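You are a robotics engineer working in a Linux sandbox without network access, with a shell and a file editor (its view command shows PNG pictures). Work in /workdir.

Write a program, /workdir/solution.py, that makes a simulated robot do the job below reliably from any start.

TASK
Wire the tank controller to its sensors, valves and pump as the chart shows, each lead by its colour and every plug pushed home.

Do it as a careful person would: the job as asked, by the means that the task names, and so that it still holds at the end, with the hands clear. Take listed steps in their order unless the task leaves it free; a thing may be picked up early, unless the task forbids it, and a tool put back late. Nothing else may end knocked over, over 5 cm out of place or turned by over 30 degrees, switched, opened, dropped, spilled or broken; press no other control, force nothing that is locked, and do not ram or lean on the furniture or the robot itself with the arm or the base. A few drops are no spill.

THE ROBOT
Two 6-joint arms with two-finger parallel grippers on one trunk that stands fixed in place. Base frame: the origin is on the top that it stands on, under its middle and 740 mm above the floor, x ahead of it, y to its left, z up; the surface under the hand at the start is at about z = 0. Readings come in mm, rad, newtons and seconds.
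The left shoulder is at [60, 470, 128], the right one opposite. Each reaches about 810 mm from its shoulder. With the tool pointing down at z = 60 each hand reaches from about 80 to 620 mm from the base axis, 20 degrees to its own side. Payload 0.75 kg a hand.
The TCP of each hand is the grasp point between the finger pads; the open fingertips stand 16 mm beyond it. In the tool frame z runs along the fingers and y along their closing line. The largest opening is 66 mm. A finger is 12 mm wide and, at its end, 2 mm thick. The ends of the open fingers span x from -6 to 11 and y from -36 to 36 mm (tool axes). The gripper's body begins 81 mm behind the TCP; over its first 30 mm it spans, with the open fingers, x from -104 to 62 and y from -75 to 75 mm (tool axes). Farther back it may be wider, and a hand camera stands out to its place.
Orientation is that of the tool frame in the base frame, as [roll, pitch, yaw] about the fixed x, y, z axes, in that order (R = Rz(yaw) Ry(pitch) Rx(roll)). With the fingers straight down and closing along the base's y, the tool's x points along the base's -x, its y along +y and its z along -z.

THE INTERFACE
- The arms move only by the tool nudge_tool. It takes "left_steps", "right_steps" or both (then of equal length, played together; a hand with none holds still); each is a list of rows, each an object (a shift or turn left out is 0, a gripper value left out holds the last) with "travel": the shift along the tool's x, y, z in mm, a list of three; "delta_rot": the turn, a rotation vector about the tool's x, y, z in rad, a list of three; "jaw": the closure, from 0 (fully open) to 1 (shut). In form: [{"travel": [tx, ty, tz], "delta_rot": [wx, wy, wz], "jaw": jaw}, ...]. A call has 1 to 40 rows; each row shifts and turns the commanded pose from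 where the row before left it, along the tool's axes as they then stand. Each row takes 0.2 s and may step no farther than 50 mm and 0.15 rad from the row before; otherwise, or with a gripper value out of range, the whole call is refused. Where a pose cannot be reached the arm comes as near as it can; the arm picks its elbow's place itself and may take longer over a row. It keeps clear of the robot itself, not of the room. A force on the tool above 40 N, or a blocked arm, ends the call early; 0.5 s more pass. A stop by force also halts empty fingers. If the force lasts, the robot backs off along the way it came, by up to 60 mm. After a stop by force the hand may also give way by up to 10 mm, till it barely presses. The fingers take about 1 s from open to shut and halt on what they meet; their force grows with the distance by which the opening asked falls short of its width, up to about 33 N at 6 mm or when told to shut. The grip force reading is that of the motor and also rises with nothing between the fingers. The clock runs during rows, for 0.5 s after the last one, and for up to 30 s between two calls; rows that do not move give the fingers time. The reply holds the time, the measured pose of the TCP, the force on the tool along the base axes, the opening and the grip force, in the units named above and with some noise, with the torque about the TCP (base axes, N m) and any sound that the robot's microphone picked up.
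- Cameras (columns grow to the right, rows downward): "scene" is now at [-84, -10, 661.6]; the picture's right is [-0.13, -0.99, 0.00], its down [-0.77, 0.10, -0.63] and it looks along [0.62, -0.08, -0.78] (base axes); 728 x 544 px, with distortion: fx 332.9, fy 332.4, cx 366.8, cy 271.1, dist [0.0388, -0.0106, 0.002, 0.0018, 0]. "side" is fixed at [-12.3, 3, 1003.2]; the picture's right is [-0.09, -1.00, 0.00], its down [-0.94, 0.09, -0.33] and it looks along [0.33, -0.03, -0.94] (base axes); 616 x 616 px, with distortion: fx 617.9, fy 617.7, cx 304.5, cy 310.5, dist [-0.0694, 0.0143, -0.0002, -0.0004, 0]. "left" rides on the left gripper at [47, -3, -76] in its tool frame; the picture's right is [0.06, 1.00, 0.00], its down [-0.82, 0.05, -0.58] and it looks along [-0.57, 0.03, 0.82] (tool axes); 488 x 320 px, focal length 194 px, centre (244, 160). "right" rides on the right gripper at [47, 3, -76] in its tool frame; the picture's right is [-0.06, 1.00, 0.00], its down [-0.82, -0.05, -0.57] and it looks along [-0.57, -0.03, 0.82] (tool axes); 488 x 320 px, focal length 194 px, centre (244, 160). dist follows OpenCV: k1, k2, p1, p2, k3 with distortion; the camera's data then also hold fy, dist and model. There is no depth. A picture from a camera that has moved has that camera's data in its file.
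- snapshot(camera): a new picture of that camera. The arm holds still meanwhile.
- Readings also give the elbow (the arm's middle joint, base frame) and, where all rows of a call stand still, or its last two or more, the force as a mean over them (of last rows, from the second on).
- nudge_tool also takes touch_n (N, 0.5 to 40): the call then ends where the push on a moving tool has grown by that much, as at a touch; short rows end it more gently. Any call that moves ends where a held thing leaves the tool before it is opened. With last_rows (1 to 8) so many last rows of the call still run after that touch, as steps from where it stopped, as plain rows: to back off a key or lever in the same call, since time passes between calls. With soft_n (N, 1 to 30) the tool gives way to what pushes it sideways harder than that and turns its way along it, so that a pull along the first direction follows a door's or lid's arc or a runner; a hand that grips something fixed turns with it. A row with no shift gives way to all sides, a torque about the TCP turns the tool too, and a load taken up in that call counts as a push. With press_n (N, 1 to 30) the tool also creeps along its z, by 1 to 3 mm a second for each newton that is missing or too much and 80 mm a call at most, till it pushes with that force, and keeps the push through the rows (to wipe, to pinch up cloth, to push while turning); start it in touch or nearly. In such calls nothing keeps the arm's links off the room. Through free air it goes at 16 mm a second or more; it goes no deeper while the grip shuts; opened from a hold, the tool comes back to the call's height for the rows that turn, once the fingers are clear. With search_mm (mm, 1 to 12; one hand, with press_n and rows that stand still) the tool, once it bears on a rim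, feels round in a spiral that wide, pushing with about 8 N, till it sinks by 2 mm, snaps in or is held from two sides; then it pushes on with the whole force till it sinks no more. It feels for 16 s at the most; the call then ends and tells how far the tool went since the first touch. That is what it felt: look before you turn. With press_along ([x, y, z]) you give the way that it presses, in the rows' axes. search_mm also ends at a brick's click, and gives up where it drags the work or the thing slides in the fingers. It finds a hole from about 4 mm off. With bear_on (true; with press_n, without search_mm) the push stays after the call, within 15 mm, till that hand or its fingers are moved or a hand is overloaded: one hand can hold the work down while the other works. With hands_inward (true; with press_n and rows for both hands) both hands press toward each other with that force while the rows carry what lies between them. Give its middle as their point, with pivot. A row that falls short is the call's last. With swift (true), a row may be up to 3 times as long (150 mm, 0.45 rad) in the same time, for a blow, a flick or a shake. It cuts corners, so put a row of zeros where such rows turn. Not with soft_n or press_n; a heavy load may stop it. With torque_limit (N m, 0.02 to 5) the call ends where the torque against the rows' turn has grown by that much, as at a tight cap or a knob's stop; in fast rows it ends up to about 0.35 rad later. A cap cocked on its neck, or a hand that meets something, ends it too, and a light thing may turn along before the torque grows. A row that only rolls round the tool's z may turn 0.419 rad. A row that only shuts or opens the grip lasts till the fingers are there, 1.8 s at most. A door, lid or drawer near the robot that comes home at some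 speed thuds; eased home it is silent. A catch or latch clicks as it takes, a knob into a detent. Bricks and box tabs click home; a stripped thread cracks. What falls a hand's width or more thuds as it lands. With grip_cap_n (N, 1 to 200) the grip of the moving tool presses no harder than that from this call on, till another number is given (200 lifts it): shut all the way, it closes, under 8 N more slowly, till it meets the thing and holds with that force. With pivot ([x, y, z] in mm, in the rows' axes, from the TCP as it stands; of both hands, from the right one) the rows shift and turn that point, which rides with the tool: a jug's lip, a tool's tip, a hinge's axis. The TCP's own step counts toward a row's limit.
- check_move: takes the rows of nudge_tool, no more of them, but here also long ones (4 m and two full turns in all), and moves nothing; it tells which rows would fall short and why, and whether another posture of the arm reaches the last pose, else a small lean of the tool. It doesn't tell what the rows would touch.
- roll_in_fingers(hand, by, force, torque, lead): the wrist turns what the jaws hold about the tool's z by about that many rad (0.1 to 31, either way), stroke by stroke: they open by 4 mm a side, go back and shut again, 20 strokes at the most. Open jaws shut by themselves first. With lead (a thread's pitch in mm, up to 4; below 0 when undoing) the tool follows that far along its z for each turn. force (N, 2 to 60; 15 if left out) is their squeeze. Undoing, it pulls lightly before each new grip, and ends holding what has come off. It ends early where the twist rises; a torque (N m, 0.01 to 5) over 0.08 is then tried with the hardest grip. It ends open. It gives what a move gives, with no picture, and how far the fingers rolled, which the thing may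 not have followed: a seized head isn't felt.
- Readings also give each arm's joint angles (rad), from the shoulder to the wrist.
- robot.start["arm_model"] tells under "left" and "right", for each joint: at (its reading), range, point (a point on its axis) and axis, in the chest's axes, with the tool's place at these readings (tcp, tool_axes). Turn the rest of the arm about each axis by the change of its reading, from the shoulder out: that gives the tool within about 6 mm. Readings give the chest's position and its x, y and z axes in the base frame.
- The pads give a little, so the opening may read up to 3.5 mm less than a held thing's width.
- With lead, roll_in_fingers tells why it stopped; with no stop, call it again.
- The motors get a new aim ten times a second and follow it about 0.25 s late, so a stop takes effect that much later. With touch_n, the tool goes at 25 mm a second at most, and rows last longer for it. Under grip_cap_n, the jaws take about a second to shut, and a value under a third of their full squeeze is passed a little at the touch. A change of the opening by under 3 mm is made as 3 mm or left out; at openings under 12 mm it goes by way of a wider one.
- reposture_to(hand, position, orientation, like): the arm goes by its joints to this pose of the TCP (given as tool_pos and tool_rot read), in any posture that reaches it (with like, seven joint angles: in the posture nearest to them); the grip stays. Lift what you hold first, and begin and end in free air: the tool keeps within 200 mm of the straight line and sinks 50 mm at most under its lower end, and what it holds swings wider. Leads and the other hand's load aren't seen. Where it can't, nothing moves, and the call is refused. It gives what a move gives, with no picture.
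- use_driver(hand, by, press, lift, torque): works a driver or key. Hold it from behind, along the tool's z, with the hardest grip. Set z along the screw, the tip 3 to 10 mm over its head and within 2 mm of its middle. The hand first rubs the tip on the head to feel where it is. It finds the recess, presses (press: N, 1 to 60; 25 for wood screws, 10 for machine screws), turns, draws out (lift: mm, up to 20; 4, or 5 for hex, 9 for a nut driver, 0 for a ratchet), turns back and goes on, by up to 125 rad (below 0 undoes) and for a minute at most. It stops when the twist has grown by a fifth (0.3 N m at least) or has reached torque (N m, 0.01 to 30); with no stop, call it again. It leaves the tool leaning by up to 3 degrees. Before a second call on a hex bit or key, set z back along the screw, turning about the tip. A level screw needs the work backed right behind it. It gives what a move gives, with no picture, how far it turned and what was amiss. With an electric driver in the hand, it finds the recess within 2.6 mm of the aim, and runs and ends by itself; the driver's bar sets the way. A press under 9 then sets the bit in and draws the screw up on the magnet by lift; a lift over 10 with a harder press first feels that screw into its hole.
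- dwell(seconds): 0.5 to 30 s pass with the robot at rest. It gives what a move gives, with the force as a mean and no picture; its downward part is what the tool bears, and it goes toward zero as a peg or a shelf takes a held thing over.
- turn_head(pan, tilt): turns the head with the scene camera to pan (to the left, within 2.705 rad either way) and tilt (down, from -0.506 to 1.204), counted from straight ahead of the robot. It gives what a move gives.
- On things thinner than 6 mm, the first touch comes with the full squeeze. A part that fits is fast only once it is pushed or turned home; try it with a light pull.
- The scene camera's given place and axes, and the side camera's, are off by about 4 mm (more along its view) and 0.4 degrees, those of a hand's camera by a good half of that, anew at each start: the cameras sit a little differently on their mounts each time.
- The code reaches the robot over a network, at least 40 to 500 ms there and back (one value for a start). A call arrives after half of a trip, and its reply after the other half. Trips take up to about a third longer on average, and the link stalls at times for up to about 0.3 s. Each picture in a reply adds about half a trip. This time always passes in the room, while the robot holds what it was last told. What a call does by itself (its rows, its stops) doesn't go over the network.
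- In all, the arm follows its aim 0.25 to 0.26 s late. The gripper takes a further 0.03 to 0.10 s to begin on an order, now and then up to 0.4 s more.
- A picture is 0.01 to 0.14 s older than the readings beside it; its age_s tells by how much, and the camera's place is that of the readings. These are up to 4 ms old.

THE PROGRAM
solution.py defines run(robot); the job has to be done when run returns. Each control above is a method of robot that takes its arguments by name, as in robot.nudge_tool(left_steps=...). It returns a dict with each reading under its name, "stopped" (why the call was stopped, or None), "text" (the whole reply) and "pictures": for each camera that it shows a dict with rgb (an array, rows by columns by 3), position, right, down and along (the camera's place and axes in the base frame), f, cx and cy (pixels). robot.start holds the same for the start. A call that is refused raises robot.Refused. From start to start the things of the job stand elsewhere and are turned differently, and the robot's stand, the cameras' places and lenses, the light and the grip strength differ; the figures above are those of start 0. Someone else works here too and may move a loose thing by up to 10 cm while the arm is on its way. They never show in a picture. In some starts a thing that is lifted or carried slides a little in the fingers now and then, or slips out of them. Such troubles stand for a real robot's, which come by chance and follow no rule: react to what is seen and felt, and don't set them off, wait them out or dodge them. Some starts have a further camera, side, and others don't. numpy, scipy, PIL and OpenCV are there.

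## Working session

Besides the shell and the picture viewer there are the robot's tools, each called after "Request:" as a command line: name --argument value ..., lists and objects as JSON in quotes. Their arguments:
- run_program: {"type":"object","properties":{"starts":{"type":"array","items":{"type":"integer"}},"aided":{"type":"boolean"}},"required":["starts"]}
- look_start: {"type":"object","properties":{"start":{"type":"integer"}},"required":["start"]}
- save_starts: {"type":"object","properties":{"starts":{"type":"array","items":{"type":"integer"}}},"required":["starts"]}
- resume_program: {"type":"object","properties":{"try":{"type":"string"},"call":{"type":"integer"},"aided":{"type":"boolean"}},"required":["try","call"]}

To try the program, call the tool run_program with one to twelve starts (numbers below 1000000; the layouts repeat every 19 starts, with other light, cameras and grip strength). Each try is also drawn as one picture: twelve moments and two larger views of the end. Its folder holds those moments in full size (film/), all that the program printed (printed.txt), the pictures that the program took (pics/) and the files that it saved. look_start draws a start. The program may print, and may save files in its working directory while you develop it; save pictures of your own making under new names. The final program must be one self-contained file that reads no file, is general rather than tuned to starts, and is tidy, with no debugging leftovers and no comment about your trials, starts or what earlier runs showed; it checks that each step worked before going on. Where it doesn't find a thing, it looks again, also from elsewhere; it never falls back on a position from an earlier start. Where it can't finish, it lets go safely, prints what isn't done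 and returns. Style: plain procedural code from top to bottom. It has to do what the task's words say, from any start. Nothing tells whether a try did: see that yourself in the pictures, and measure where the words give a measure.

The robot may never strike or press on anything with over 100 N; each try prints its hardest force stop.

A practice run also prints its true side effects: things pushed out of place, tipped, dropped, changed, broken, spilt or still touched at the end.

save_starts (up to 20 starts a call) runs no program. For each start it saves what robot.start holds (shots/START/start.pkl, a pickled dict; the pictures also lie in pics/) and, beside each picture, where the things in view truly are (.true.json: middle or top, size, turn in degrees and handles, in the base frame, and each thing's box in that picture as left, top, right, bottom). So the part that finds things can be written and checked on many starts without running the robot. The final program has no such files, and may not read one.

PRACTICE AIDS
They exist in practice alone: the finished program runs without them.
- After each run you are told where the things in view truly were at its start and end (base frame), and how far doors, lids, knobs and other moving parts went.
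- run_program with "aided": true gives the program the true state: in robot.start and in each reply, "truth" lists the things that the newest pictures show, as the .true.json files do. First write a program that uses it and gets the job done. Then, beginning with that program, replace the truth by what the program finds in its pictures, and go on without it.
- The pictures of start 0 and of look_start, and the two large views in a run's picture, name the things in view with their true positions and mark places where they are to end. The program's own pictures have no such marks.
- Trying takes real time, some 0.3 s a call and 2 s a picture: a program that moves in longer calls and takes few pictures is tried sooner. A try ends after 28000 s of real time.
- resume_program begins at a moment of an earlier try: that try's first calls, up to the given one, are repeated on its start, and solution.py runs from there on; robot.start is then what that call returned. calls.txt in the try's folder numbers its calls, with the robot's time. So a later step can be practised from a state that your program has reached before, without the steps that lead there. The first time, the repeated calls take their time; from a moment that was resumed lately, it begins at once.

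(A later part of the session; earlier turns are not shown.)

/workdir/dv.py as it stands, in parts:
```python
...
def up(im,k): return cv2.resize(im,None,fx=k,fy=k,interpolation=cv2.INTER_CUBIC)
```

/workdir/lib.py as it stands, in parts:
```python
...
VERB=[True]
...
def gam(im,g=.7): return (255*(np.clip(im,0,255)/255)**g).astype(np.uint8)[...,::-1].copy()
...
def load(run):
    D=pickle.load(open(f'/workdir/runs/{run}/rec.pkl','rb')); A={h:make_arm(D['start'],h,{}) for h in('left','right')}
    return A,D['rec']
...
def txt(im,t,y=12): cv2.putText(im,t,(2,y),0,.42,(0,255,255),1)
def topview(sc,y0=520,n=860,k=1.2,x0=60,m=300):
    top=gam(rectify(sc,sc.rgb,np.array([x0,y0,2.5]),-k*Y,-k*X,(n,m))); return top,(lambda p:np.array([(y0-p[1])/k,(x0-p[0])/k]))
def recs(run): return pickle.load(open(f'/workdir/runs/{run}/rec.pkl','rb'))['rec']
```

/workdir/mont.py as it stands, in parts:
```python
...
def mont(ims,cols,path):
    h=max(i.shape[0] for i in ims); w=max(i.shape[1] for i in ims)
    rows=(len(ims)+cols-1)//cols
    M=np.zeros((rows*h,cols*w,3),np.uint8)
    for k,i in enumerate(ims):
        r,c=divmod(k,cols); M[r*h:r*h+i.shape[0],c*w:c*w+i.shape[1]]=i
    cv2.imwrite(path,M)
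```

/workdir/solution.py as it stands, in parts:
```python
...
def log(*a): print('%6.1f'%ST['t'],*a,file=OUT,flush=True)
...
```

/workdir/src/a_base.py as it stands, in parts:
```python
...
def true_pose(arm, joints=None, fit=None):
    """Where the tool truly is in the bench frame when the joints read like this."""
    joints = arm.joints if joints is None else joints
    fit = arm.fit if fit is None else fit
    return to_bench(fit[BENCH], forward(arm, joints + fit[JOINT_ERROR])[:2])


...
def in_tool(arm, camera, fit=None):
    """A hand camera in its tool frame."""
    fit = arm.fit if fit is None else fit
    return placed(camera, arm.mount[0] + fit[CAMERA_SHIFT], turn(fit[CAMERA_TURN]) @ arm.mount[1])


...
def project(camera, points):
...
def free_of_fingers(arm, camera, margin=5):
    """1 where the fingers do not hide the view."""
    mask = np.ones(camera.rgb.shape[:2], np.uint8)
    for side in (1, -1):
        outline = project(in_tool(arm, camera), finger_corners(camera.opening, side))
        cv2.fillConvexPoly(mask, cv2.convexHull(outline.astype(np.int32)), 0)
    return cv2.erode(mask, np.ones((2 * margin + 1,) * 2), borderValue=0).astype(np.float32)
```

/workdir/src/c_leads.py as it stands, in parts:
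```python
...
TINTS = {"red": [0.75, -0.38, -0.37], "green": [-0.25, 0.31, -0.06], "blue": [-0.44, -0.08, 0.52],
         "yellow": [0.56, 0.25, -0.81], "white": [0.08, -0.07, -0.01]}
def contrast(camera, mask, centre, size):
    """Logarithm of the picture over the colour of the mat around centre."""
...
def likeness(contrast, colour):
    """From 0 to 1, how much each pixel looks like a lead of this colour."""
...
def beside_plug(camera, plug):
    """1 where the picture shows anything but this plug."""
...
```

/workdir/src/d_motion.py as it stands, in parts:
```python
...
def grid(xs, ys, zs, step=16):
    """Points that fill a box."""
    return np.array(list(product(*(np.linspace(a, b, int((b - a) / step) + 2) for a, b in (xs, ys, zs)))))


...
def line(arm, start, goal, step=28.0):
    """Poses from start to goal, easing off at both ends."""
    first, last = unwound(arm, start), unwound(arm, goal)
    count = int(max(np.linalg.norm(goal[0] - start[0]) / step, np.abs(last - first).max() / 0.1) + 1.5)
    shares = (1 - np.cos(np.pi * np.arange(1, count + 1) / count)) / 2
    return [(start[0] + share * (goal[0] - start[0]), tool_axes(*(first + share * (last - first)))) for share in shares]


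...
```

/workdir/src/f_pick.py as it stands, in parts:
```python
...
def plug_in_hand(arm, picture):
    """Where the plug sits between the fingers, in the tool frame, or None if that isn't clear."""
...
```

```bash
cd /workdir; L(){ echo "== $1"; awk -v a=$2 -v b=$3 '$1>=a && $1<=b' runs/018_start$1/log.txt | grep -v "grasp\|seen" | cut -c1-210; }; L 4 285 312; L 5 485 540; L 7 294 335; L 12 430 475; L 10 349 372
```

```text
== 4
 287.3   settle [ 0.1 -0.7  0.4]
 288.6   down [ 0.6  0.  -1. ]
 291.7   holding 13.8 [ 2.2 -0.  10.5] 16.0
 291.7   in hand [ 1.4  1.6 10.5] lean 16.0 yaw 0.0 score 0.40 0.79 tip [-24.8   1.6  18. ]
 295.7 STOPPED stopped in row 16 (right hand): the force on the tool passed its limit at 45 N (the readings are from after the stop); the commanded pose is now the measured one
 295.7 TROUBLE the right arm met something
 295.7   lay down [ -80.  -117.5] -0.30226346248663394
 307.3 connect yellow 3 [(array([ -72., -130.,    7.]), -27, np.float64(0.82))]
== 5
 486.3   settle [ 0.7 -1.   0.3]
 487.9   down [-0.2  1.5 -0.3]
 490.4   holding 13.5 [ 3.9  0.  11.4] 15.8
 490.4   in hand [ 2.2 -0.1  9.6] lean 11.6 yaw -0.3 score 0.62 0.84 tip [-24.5  -0.2  15.1]
 495.2 STOPPED stopped in row 18 (right hand): the force on the tool passed its limit at 41 N (the readings are from after the stop); the commanded pose is now the measured one
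 495.2 TROUBLE the right arm met something
 495.2   lay down [ -80.  -141.5] -0.3254781943497501
 508.6 connect yellow 3 [(array([ -60., -158.,    7.]), -48, np.float64(0.69))]
 517.6   settle [-1.2  1.1  0.2]
 518.6   settle [-0.3  0.7 -0.1]
 520.3   down [-0.5 -0.4 -0.4]
 522.8   holding 13.5 [ 2.3  0.  11.4] 16.8
 522.8   in hand [ 3.7 -0.2 13.7] lean 14.5 yaw -0.8 score 0.52 0.57 tip [-22.7  -0.6  20.5]
 522.8   in hand [ 3.1 -0.2 15.3] lean -1.3 yaw -0.1 score 0.61 0.82 tip [-24.1  -0.3  14.7]
 522.8   lay down [-100. -120.] -0.8377580409572788
 536.7 connect yellow 3 [(array([ -97., -122.,    7.]), -45, np.float64(0.69))]
== 7
 294.4 connect green 7 [(array([-121.,  255.,    7.]), 90, np.float64(0.88)), (array([-165., -222.,    7.]), -84, np.float64(0.62))]
 303.6   settle [-0.1 -1.4 -0.8]
 305.1   down [-0.  -0.6 -0.2]
 312.2   holding 15.6 [15.8 -0.   9.4] 10.7
 312.2   lay down [-220. -280.] -1.4660765716752373
 314.0    TEXT ['heard: thud']
 314.0 STOPPED stopped in row 6 (right hand): the force on the tool passed its limit at 55 N (the readings are from after the stop); the commanded pose is now the measured one
 314.0 TROUBLE the right arm met something
 314.0   lay down [-187.7 -233.8] -1.4871725963932156
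 326.1 connect green 7 [(array([-120.,  232.,    7.]), 81, np.float64(0.89)), (array([-201., -240.,    7.]), -105, np.float64(0.88))]
== 12
 430.9 connect green 0 []
 430.9   FREE green right [ -60.  -176.     2.5] [  -0. -130.    0.] -19.3
 437.6   settle [-0.8 -1.2 -1.8]
 438.4   settle [-0.2 -1.2 -0.2]
 439.8   down [0.5 0.2 2.5]
 441.3   PULL [ -70.  -184.     2.5] [  -0. -130.    0.] 0.0
 444.6 STOPPED stopped in row 7 (right hand): the force on the tool passed its limit at 49 N (the readings are from after the stop); the commanded pose is now the measured one
 447.7 TROUBLE the right arm met something
 453.7 connect green 0 [(array([-52., 171.,   7.]), 48, np.float64(0.57))]
 453.7   FREE green right [ -94.  -164.     2.5] [ -0. -60.   0.] 13.4
 466.8   settle [ 2.3 -1.3 -0.9]
 467.6   settle [ 0.9 -0.4 -1.5]
 469.0   down [-0.  -0.4  1.3]
 470.4   PULL [-102.  -180.     2.5] [ -0. -60.   0.] 0.0
 474.9    TEXT ["right hand out of reach, approached as far as the arm can: row 1 (row 1: the arm can't take that pose from this posture; short by 0.0 mm and 0.07 rad)"]
== 10
 349.6 connect blue 5 [(array([-105.,  412.,    7.]), 96, np.float64(0.87)), (array([-72., -66.,   7.]), -99, np.float64(0.81))]
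 349.6   FREE blue left [-92.  330.    2.5] [-23.  -55.4   0. ] -32.0
 357.4   settle [-0.   1.1 -0.3]
 358.9   down [0.3 0.7 2.8]
 360.0 STOPPED stopped in row 1 (left hand): the force on the tool passed its limit at 41 N (the readings are from after the stop); the commanded pose is now the measured one
 360.0   PULL [-92.  330.    2.5] [-23.  -55.4   0. ] 12.2
```

```bash
cd /workdir; cat > show2.py <<'E'
exec(open('lib.py').read())
# show2.py cols RUN:t0:t1:kinds ...
ims=[]
for spec in sys.argv[2:]:
    run,t0,t1,kinds=spec.split(':'); kinds=kinds.split(',')
    for r in recs(run):
        if r['kind'] in kinds and float(t0)<=r['t']<=float(t1) and 'camera' in r:
            c=r['camera']
            im=topview(c,440,488,1.8,200,320)[0] if r['kind']=='scene' else gam(c.rgb)
            txt(im,'%s %s %.0f %s %s'%(run.split('start')[1],r['kind'],r['t'],r.get('colour',''),r.get('socket',''))); ims.append(im)
mont(ims,int(sys.argv[1]),'v/a.png'); print(len(ims))
E
python3 show2.py 4 018_start4:278:308:scene,lifted 018_start4:283:286:plug 018_start5:475:509:scene,lifted 018_start5:520:523:lifted 018_start7:294:327:scene,plug
```

```text
13
```

View /workdir/v/a.png

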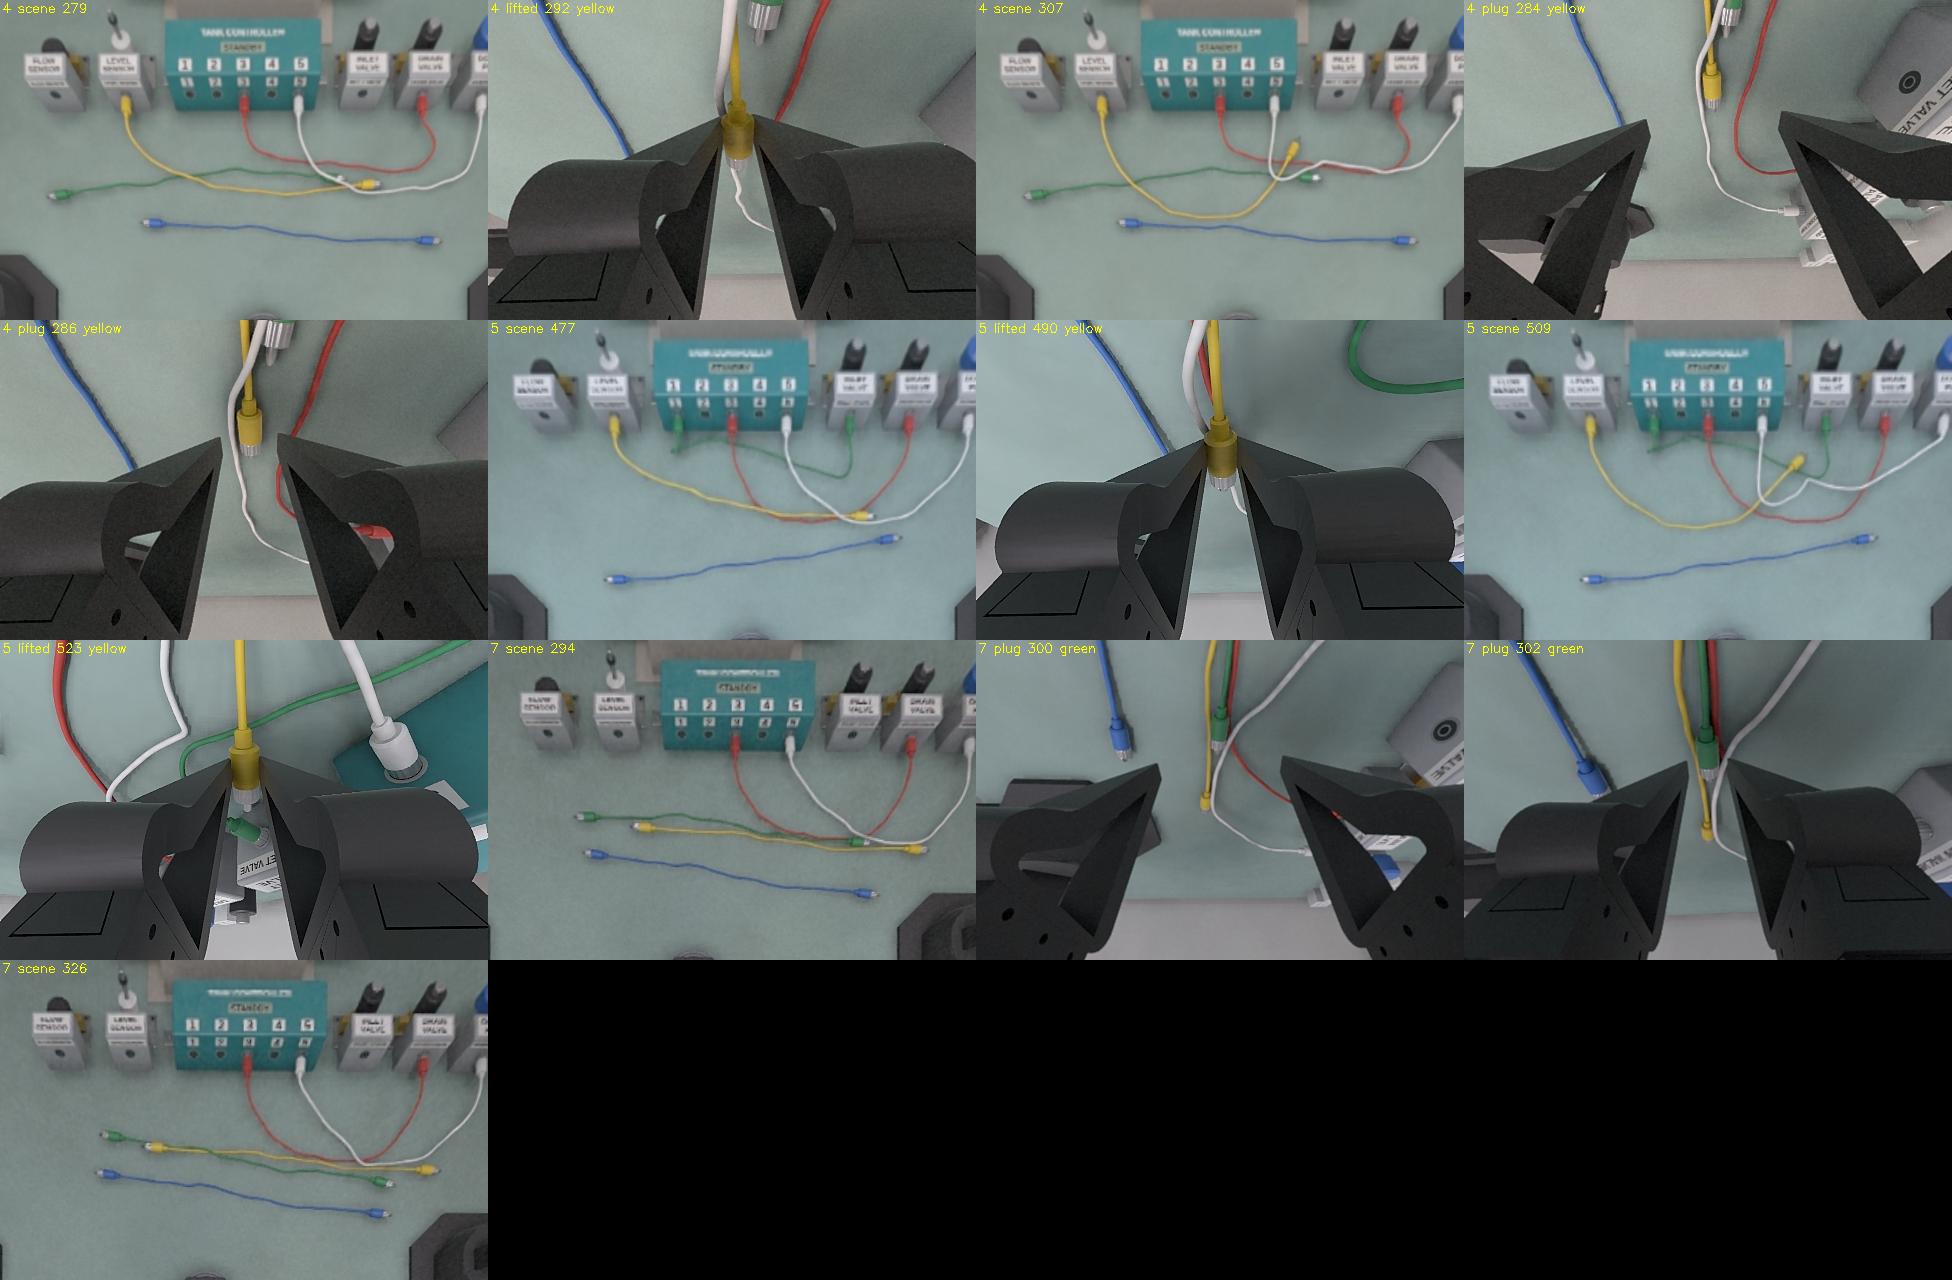

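```bash
cd /workdir; cat > t18.py <<'E'
exec(open('lib.py').read())
ims=[]; L=[]
for d in sorted(glob.glob('runs/018_start*')):
    run=d[5:]; A,R=load(run)
    for r in R:
        if r['kind']=='lifted':
            c=r['camera']; a=A[r['arm']]; a.fit=r['fit']
            p=project(in_tool(a,c),np.array([2.5,0,12.])); x,y=p.round().astype(int)
            im=gam(c.rgb[y-75:y+65,x-45:x+45]); im=up(im,1.25); txt(im,'%s %d'%(run[9:],r['t'])); ims.append(im)
mont(ims,17,'v/a.png'); print(len(ims))
E
python3 t18.py
```

```text
116
```

View /workdir/v/a.png

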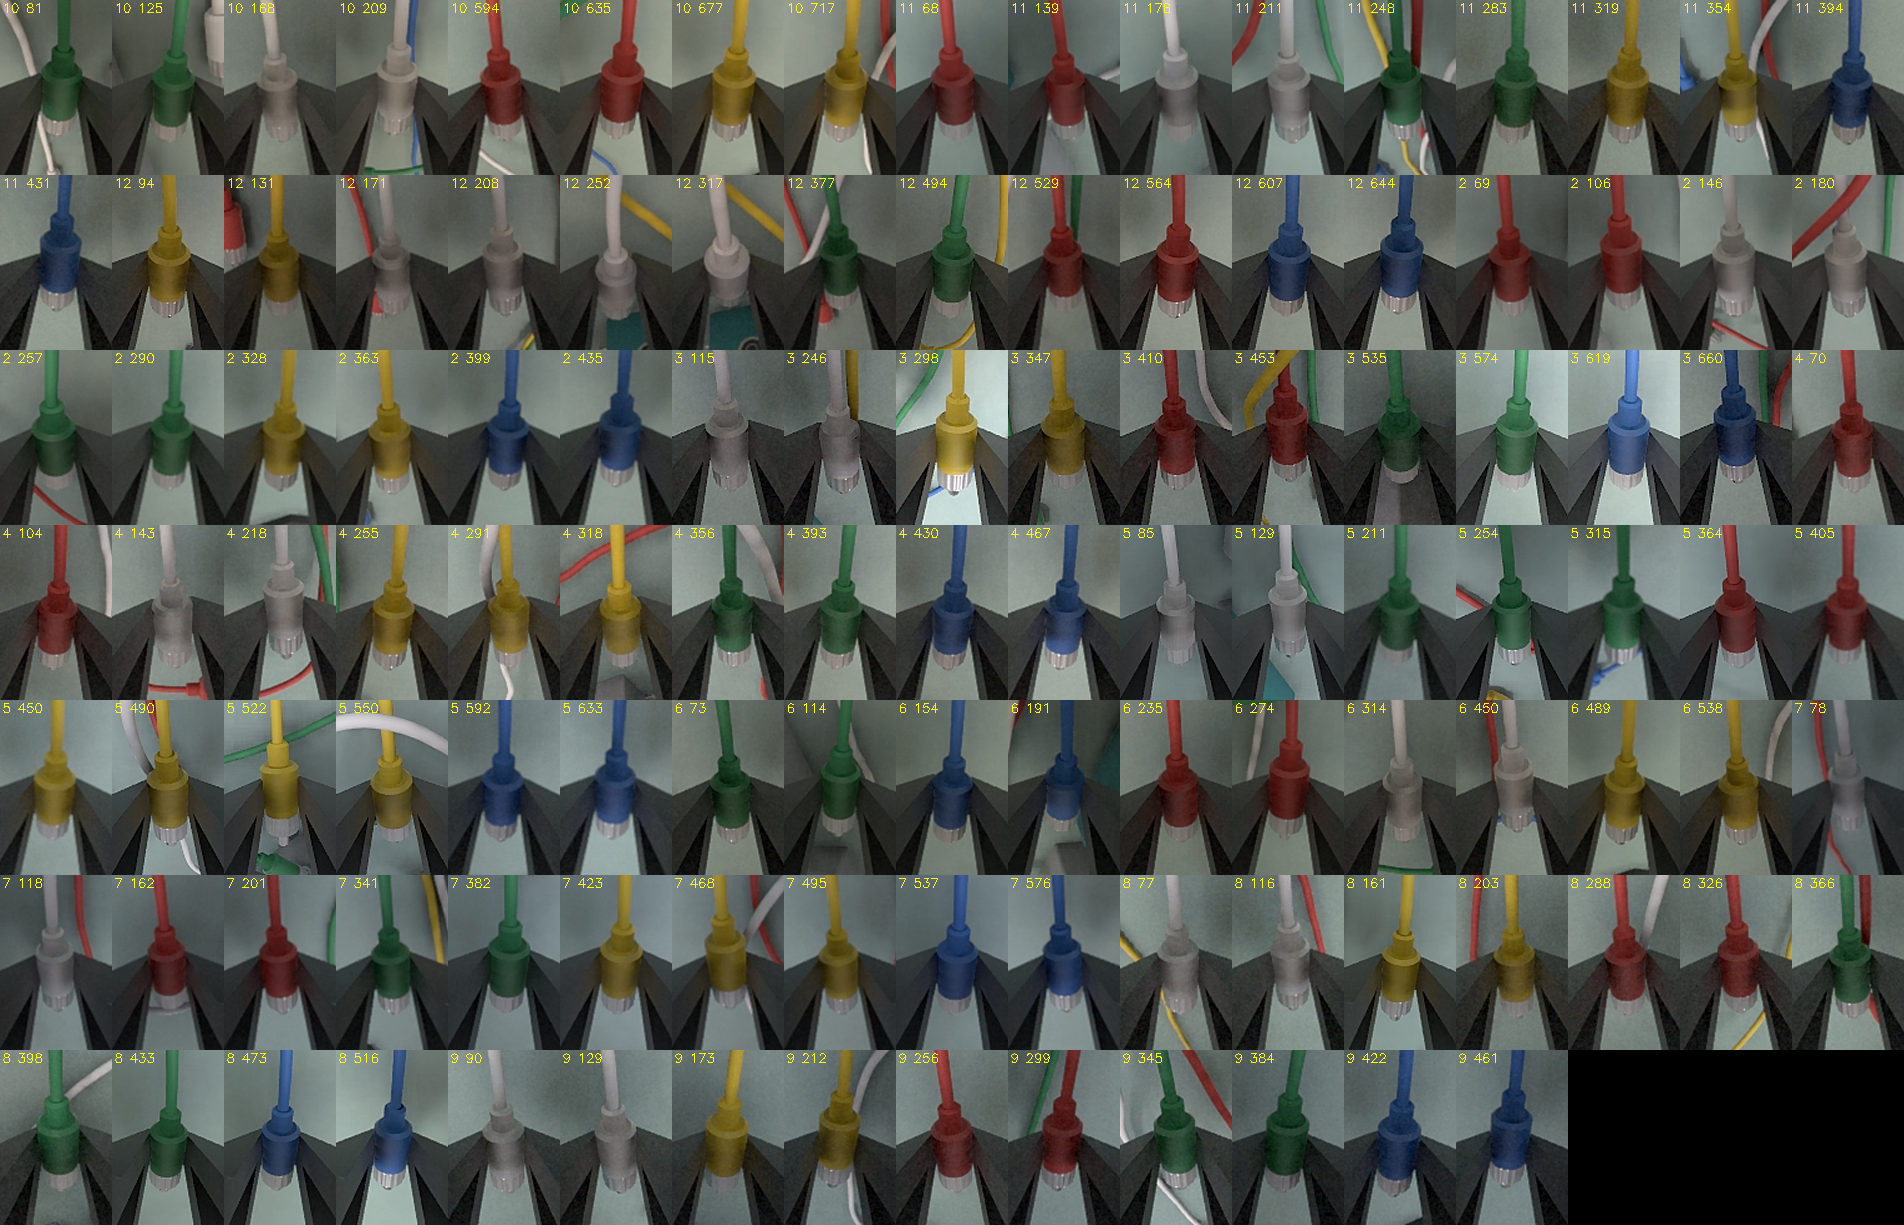

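```bash
cd /workdir; python3 - <<'E'
import glob,re
for d in sorted(glob.glob('runs/018_start*')):
    g=None
    for l in open(d+'/log.txt'):
        w=l.split()
        if len(w)>1 and w[1]=='grasp': g=eval(l[l.index('{'):])
        if len(w)>1 and w[1]=='holding' and g['cost']>0.75: print(d[14:],w[0],'w',w[2],' '.join('%s=%g'%(k[:2],v) for k,v in g.items() if v))
E
```

```text
10 81.2 w 13.7 le=0.26 ro=0.3 op=21 co=3.8
10 125.6 w 13.3 le=0.26 ro=-0.15 al=-4 op=21 co=2.5
10 168.7 w 13.3 le=0.26 ro=0.15 op=28 co=1
10 209.3 w 13.7 le=0.26 ro=-0.15 op=28 fl=3.5 co=5
11 139.7 w 13.6 le=0.26 ro=-0.15 op=21 co=1.8
11 211.1 w 13.6 le=0.26 op=21 co=0.8
11 248.1 w 13.9 le=0.26 op=28 fl=3.5 co=18
11 354.1 w 13.6 le=0.26 al=-4 op=21 co=2.7
11 394.9 w 13.6 le=0.26 ro=0.15 op=28 co=1
12 70.8 w 6.7 le=0.4 ro=-0.3 al=-16 op=21 co=15.5
12 131.6 w 13.4 le=0.26 op=21 co=0.8
12 171.0 w 13.4 le=0.26 op=28 fl=3.5 co=4
12 317.4 w 13.9 le=0.26 al=3 op=21 co=2.3
12 377.7 w 13.4 le=0.26 op=28 fl=3.5 co=4
12 529.9 w 13.7 le=0.26 op=28 fl=3.5 co=4
2 69.9 w 13.6 le=0.26 ro=0.15 op=21 co=1.8
2 106.6 w 13.6 le=0.26 ro=-0.15 op=28 co=1
2 180.2 w 13.6 le=0.26 op=21 co=0.8
2 219.1 w 3.2 le=0.26 al=-16 op=28 fl=3.5 co=15.32
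2 235.9 w 13.6 le=0.26 al=13 op=21 fl=3.5 co=12.8
3 86.5 w 6.4 le=0.4 ro=0.3 al=-16 op=21 co=14.3
3 225.0 w 3.0 le=0.26 op=28 fl=3.5 co=4
3 246.0 w 13.6 le=0.26 al=-4 op=28 fl=3.5 co=4.7
3 298.3 w 13.6 le=0.17 op=21 co=1.8
3 453.4 w 13.6 le=0.26 op=28 fl=3.5 co=4
3 535.8 w 13.6 le=0.4 op=28 co=1.5
3 660.7 w 13.6 le=0.26 op=28 fl=3.5 co=4
4 104.8 w 13.5 le=0.26 ro=-0.15 op=28 co=1
4 143.8 w 13.5 le=0.26 op=21 co=0.8
4 218.5 w 13.5 le=0.17 op=28 fl=3.5 co=5
4 291.7 w 13.8 le=0.26 op=28 fl=3.5 co=4
5 85.1 w 13.5 le=0.26 ro=0.3 op=28 co=3
5 129.8 w 13.5 le=0.26 ro=-0.15 op=28 fl=3.5 co=5
5 254.9 w 13.5 le=0.26 ro=0.3 op=21 co=3.8
5 490.4 w 13.5 le=0.26 al=3 op=28 fl=3.5 co=8.86
5 522.8 w 13.5 le=0.26 op=28 fl=3.5 co=4
6 114.5 w 13.3 le=0.26 ro=-0.3 op=28 co=8
6 191.9 w 13.3 le=0.4 ro=0.3 al=-4 op=21 co=6
6 274.1 w 13.3 le=0.17 ro=-0.15 al=3 op=28 co=3.5
6 314.3 w 13.6 le=0.26 ro=0.15 op=28 co=1
6 450.0 w 13.6 le=0.26 op=28 fl=3.5 co=4
7 78.0 w 13.2 le=0.26 ro=0.15 op=28 fl=3.5 co=5
7 118.8 w 13.4 le=0.26 ro=-0.15 op=21 co=3
7 162.1 w 13.4 le=0.26 ro=0.15 op=21 co=1.8
7 312.2 w 15.6 le=0.26 al=13 op=28 fl=3.5 co=12
7 468.5 w 13.9 le=0.26 op=21 co=2
8 116.5 w 13.7 le=0.26 op=28 fl=3.5 co=4
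8 161.3 w 13.7 le=0.17 op=28 co=1
8 366.3 w 13.7 le=0.26 op=28 co=1.2
8 398.1 w 13.7 le=0.26 al=3 op=28 co=2.7
9 299.8 w 13.5 le=0.26 op=28 fl=3.5 co=4
9 345.6 w 13.5 le=0.26 op=21 co=0.8
```

```bash
cd /workdir; cat > t19.py <<'E'
exec(open('lib.py').read())
def stray(arm,camera,colour):
    shades=cv2.GaussianBlur(contrast(camera,free_of_fingers(arm,camera,1),true_pose(arm,camera.joints)[0],70),(0,0),1.0)
    tc=in_tool(arm,camera)
    zone=np.zeros(shades.shape[:2],np.float32)
    cv2.fillConvexPoly(zone,cv2.convexHull(project(tc,grid((4,24),(-11,11),(12,20))).astype(np.int32)),1)
    zone*=free_of_fingers(arm,camera,1)*beside_plug(tc,arm.holding)
    hue=shades-shades.mean(-1,keepdims=True)
    out={n:(likeness(shades if n!='white' else hue+np.float32(.33),n)>.5)*zone for n in TINTS if n!=colour}
    return out,zone
ims=[]; L=[]
for d in sorted(glob.glob('runs/018_start*')):
    run=d[5:]; A,R=load(run)
    for r in R:
        if r['kind']=='lifted':
            c=r['camera']; a=A[r['arm']]; a.fit=r['fit']; a.holding=r['holding']
            VERB[0]=False; a.holding=plug_in_hand(a,c) or a.holding
            S,zone=stray(a,c,r['colour']); n=max(S,key=lambda k:S[k].sum())
            if S[n].sum()<12: continue
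            p=project(in_tool(a,c),np.array([2.5,0,12.])); x,y=p.round().astype(int)
            im=gam(c.rgb); m=im.copy(); m[zone>0]=m[zone>0]//2+[60,0,60]; m[S[n]>0]=(255,255,0)
            im=np.hstack([up(i[y-65:y+35,x-40:x+40].astype(np.uint8),1.5) for i in(im,m)]); txt(im,'%s %d %s %d'%(run[9:],r['t'],n,S[n].sum())); ims.append(im)
mont(ims,8,'v/a.png'); print(len(ims))
E
python3 t19.py
```

```text
90
```

View /workdir/v/a.png

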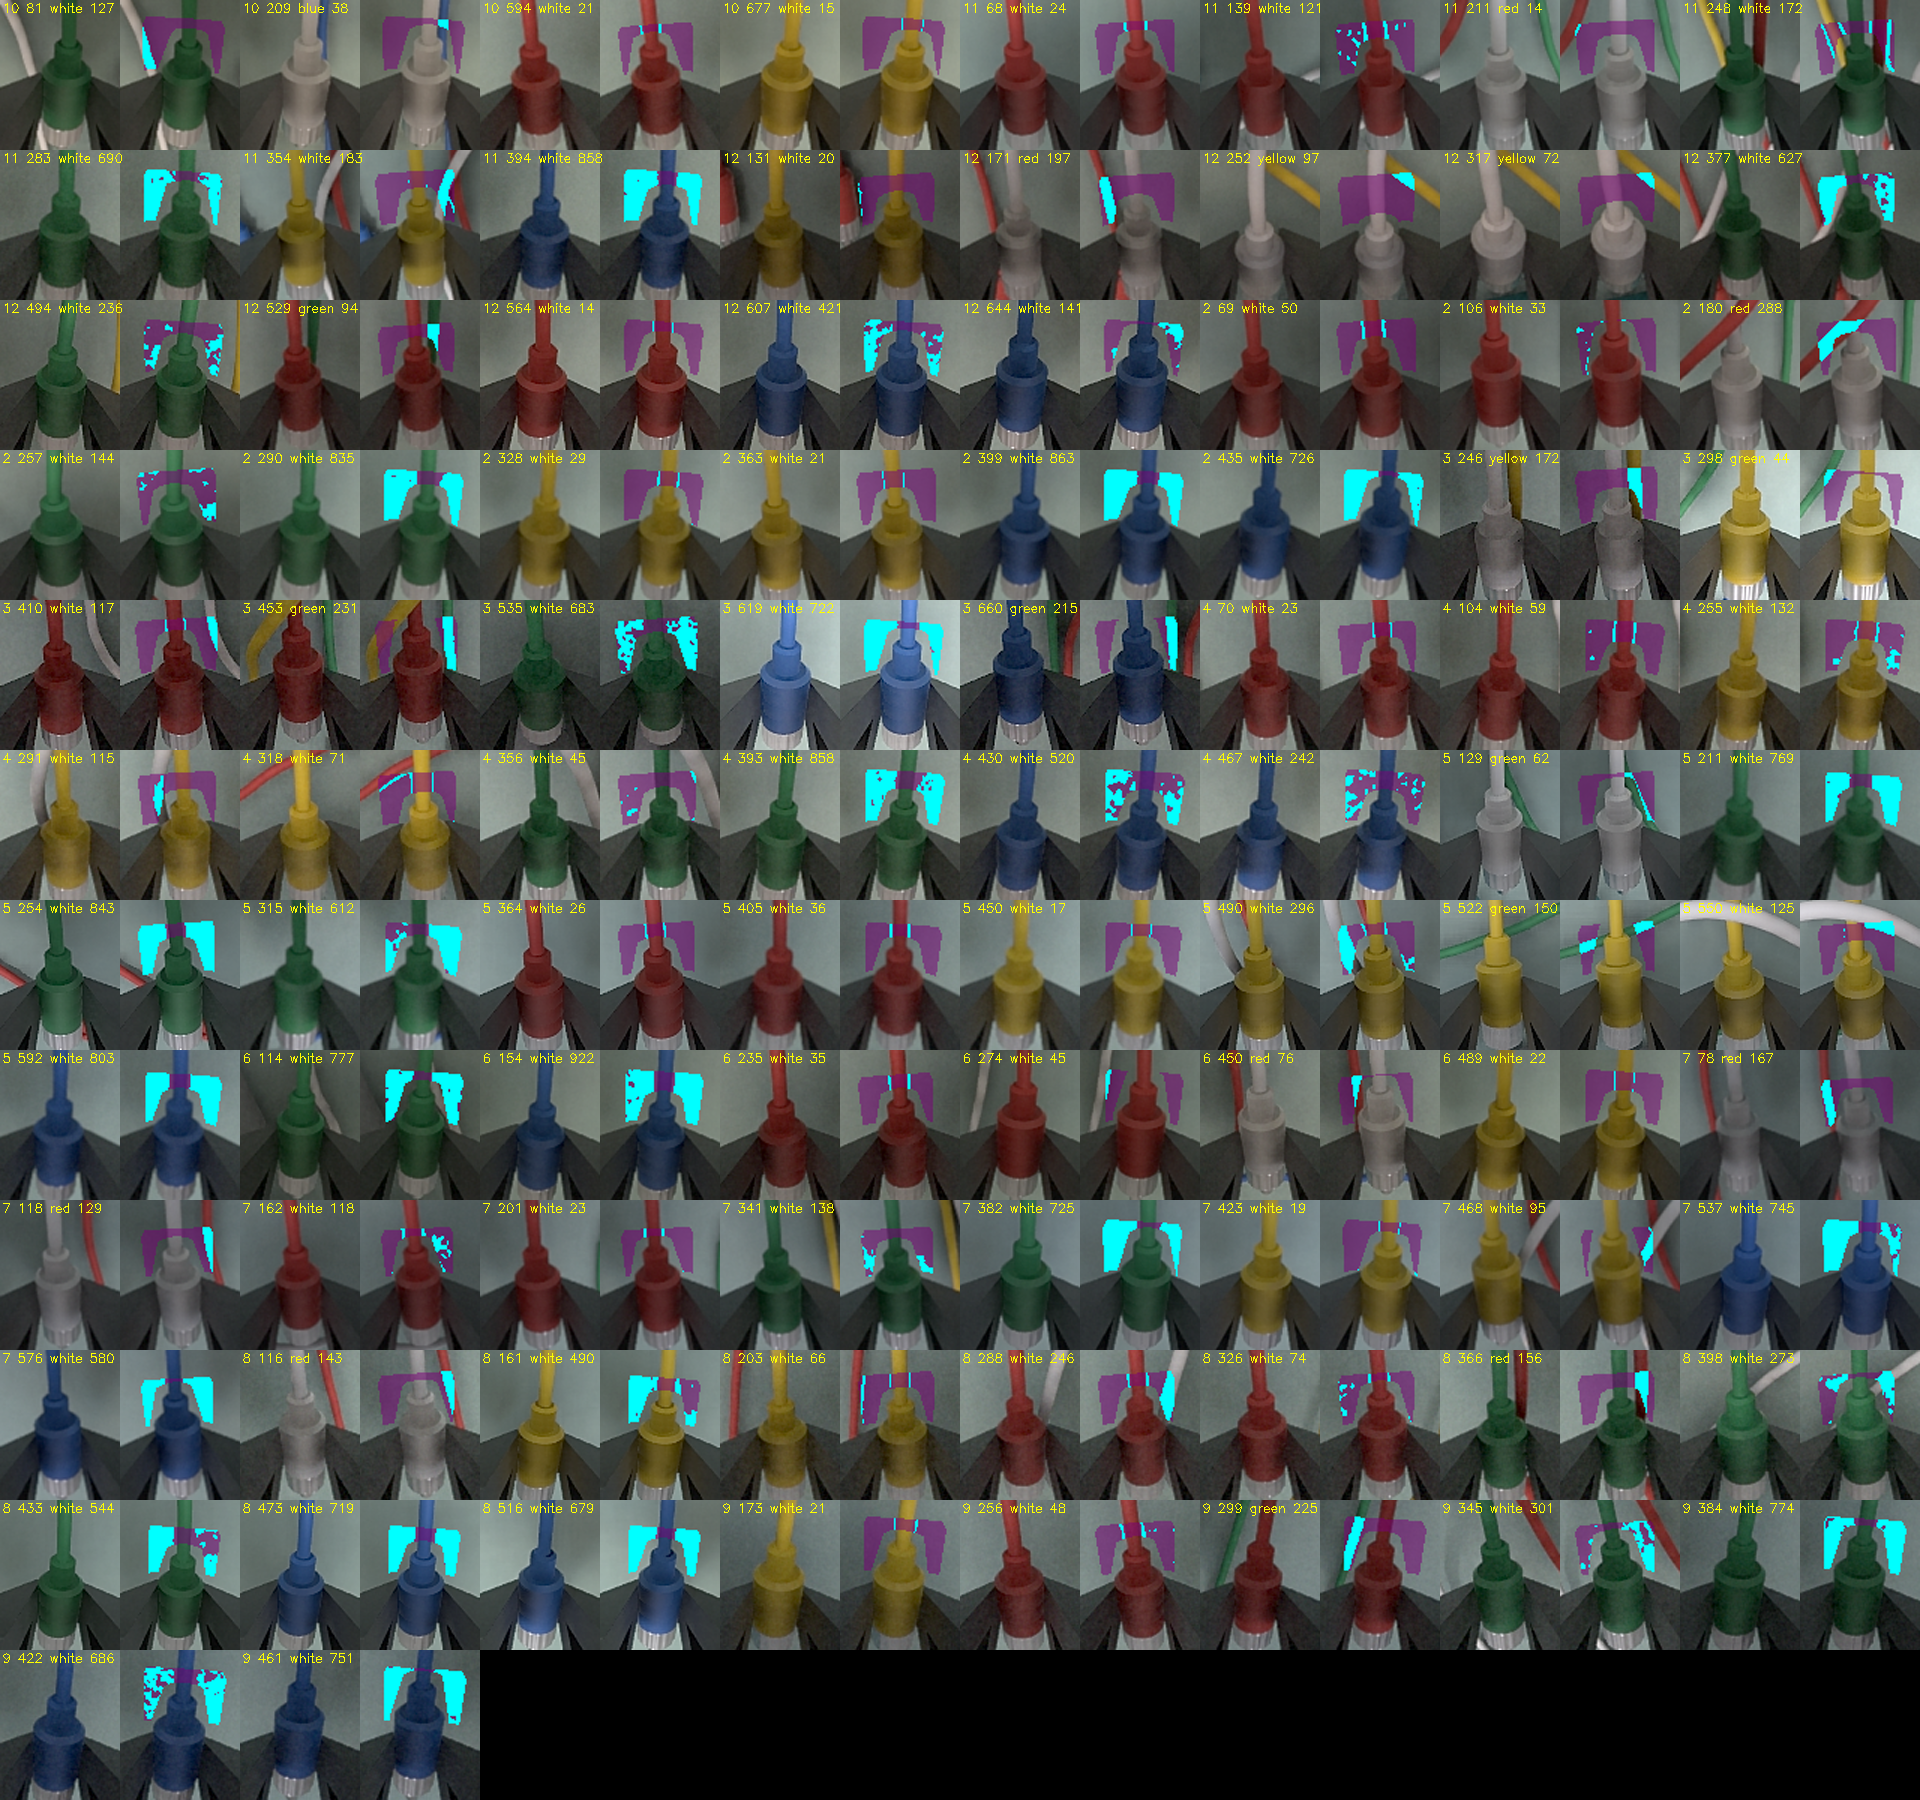

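```bash
cd /workdir; cat > t19.py <<'E'
exec(open('lib.py').read())
def edges_behind(arm,camera):
    tc=in_tool(arm,camera)
    zone=np.zeros(camera.rgb.shape[:2],np.float32)
    cv2.fillConvexPoly(zone,cv2.convexHull(project(tc,grid((4,28),(-12,12),(12,20))).astype(np.int32)),1)
    back=Record(centre=arm.holding.centre-20*arm.holding.axis,axis=arm.holding.axis)
    own=np.ones_like(zone); cv2.line(own,*[tuple(project(tc,arm.holding.centre-d*arm.holding.axis).astype(int)) for d in(10,45)],0,22)
    zone*=cv2.erode(free_of_fingers(arm,camera,1)*beside_plug(tc,arm.holding),np.ones((5,5)))*own
    im=cv2.GaussianBlur(np.log(camera.rgb+np.float32(8)),(0,0),1.4)
    g=np.dstack([cv2.Sobel(im,-1,1,0),cv2.Sobel(im,-1,0,1)])
    return g/np.sqrt((g*g).sum(2,keepdims=True)+0.25)*zone[...,None],zone
ims=[]; L=[]
for d in sorted(glob.glob('runs/018_start*')):
    run=d[5:]; A,R=load(run)
    for i,r in enumerate(R):
        if r['kind']=='lifted':
            c=r['camera']; a=A[r['arm']]; a.fit=r['fit']; a.holding=r['holding']
            VERB[0]=False; a.holding=plug_in_hand(a,c) or a.holding
            g,zone=edges_behind(a,c); E=(g*g).sum()
            n=[q for q in R[i:] if q['kind']=='hold' and q['t']<r['t']+9]
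            C=(g*edges_behind(a,n[0]['camera'])[0]).sum() if n else np.nan
            L.append((E,C))
            if E<25 and not C>8: continue
            p=project(in_tool(a,c),np.array([2.5,0,12.])); x,y=p.round().astype(int)
            im=gam(c.rgb); m=np.dstack([zone*70,(g*g).sum(2)*255,(g*g).sum(2)*255]); m2=gam(n[0]['camera'].rgb) if n else im*0
            im=np.hstack([up(i[y-65:y+35,x-40:x+40].astype(np.uint8),1.3) for i in(im,m,m2)]); txt(im,'%s %d E%d C%.0f'%(run[9:],r['t'],E,C)); ims.append(im)
mont(ims,6,'v/a.png'); print(len(ims)); L=np.array(L); print(np.sort(L[:,0]).round()); print(np.sort(L[:,1]).round()[-30:])
E
python3 t19.py
```

```text
116
[ 31.  32.  33.  37.  38.  39.  40.  42.  44.  45.  45.  46.  47.  49.  50.  50.  51.  52.  52.  53.  53.  54.  54.  56.  56.  58.  59.  59.  59.  60.  60.  61.  62.  63.  63.  63.  64.  64.  64.
  64.  66.  67.  67.  67.  68.  68.  69.  69.  72.  72.  73.  73.  73.  74.  74.  75.  76.  77.  79.  80.  81.  81.  85.  86.  88.  89.  90.  91.  92.  92. 106. 121. 126. 134. 136. 161. 184. 197.
 213. 219. 228. 231. 233. 236. 240. 244. 267. 268. 269. 278. 279. 286. 292. 293. 308. 314. 329. 340. 341. 342. 349. 350. 355. 368. 370. 371. 380. 383. 386. 392. 399. 405. 424. 455. 542. 689.]
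[24. 26. 27. 28. 29. 30. 31. 31. 32. 33. 35. 36. 38. 41. 41. 46. 48. 54. 56. 58. 82. 93. nan nan nan nan nan nan nan nan]
```

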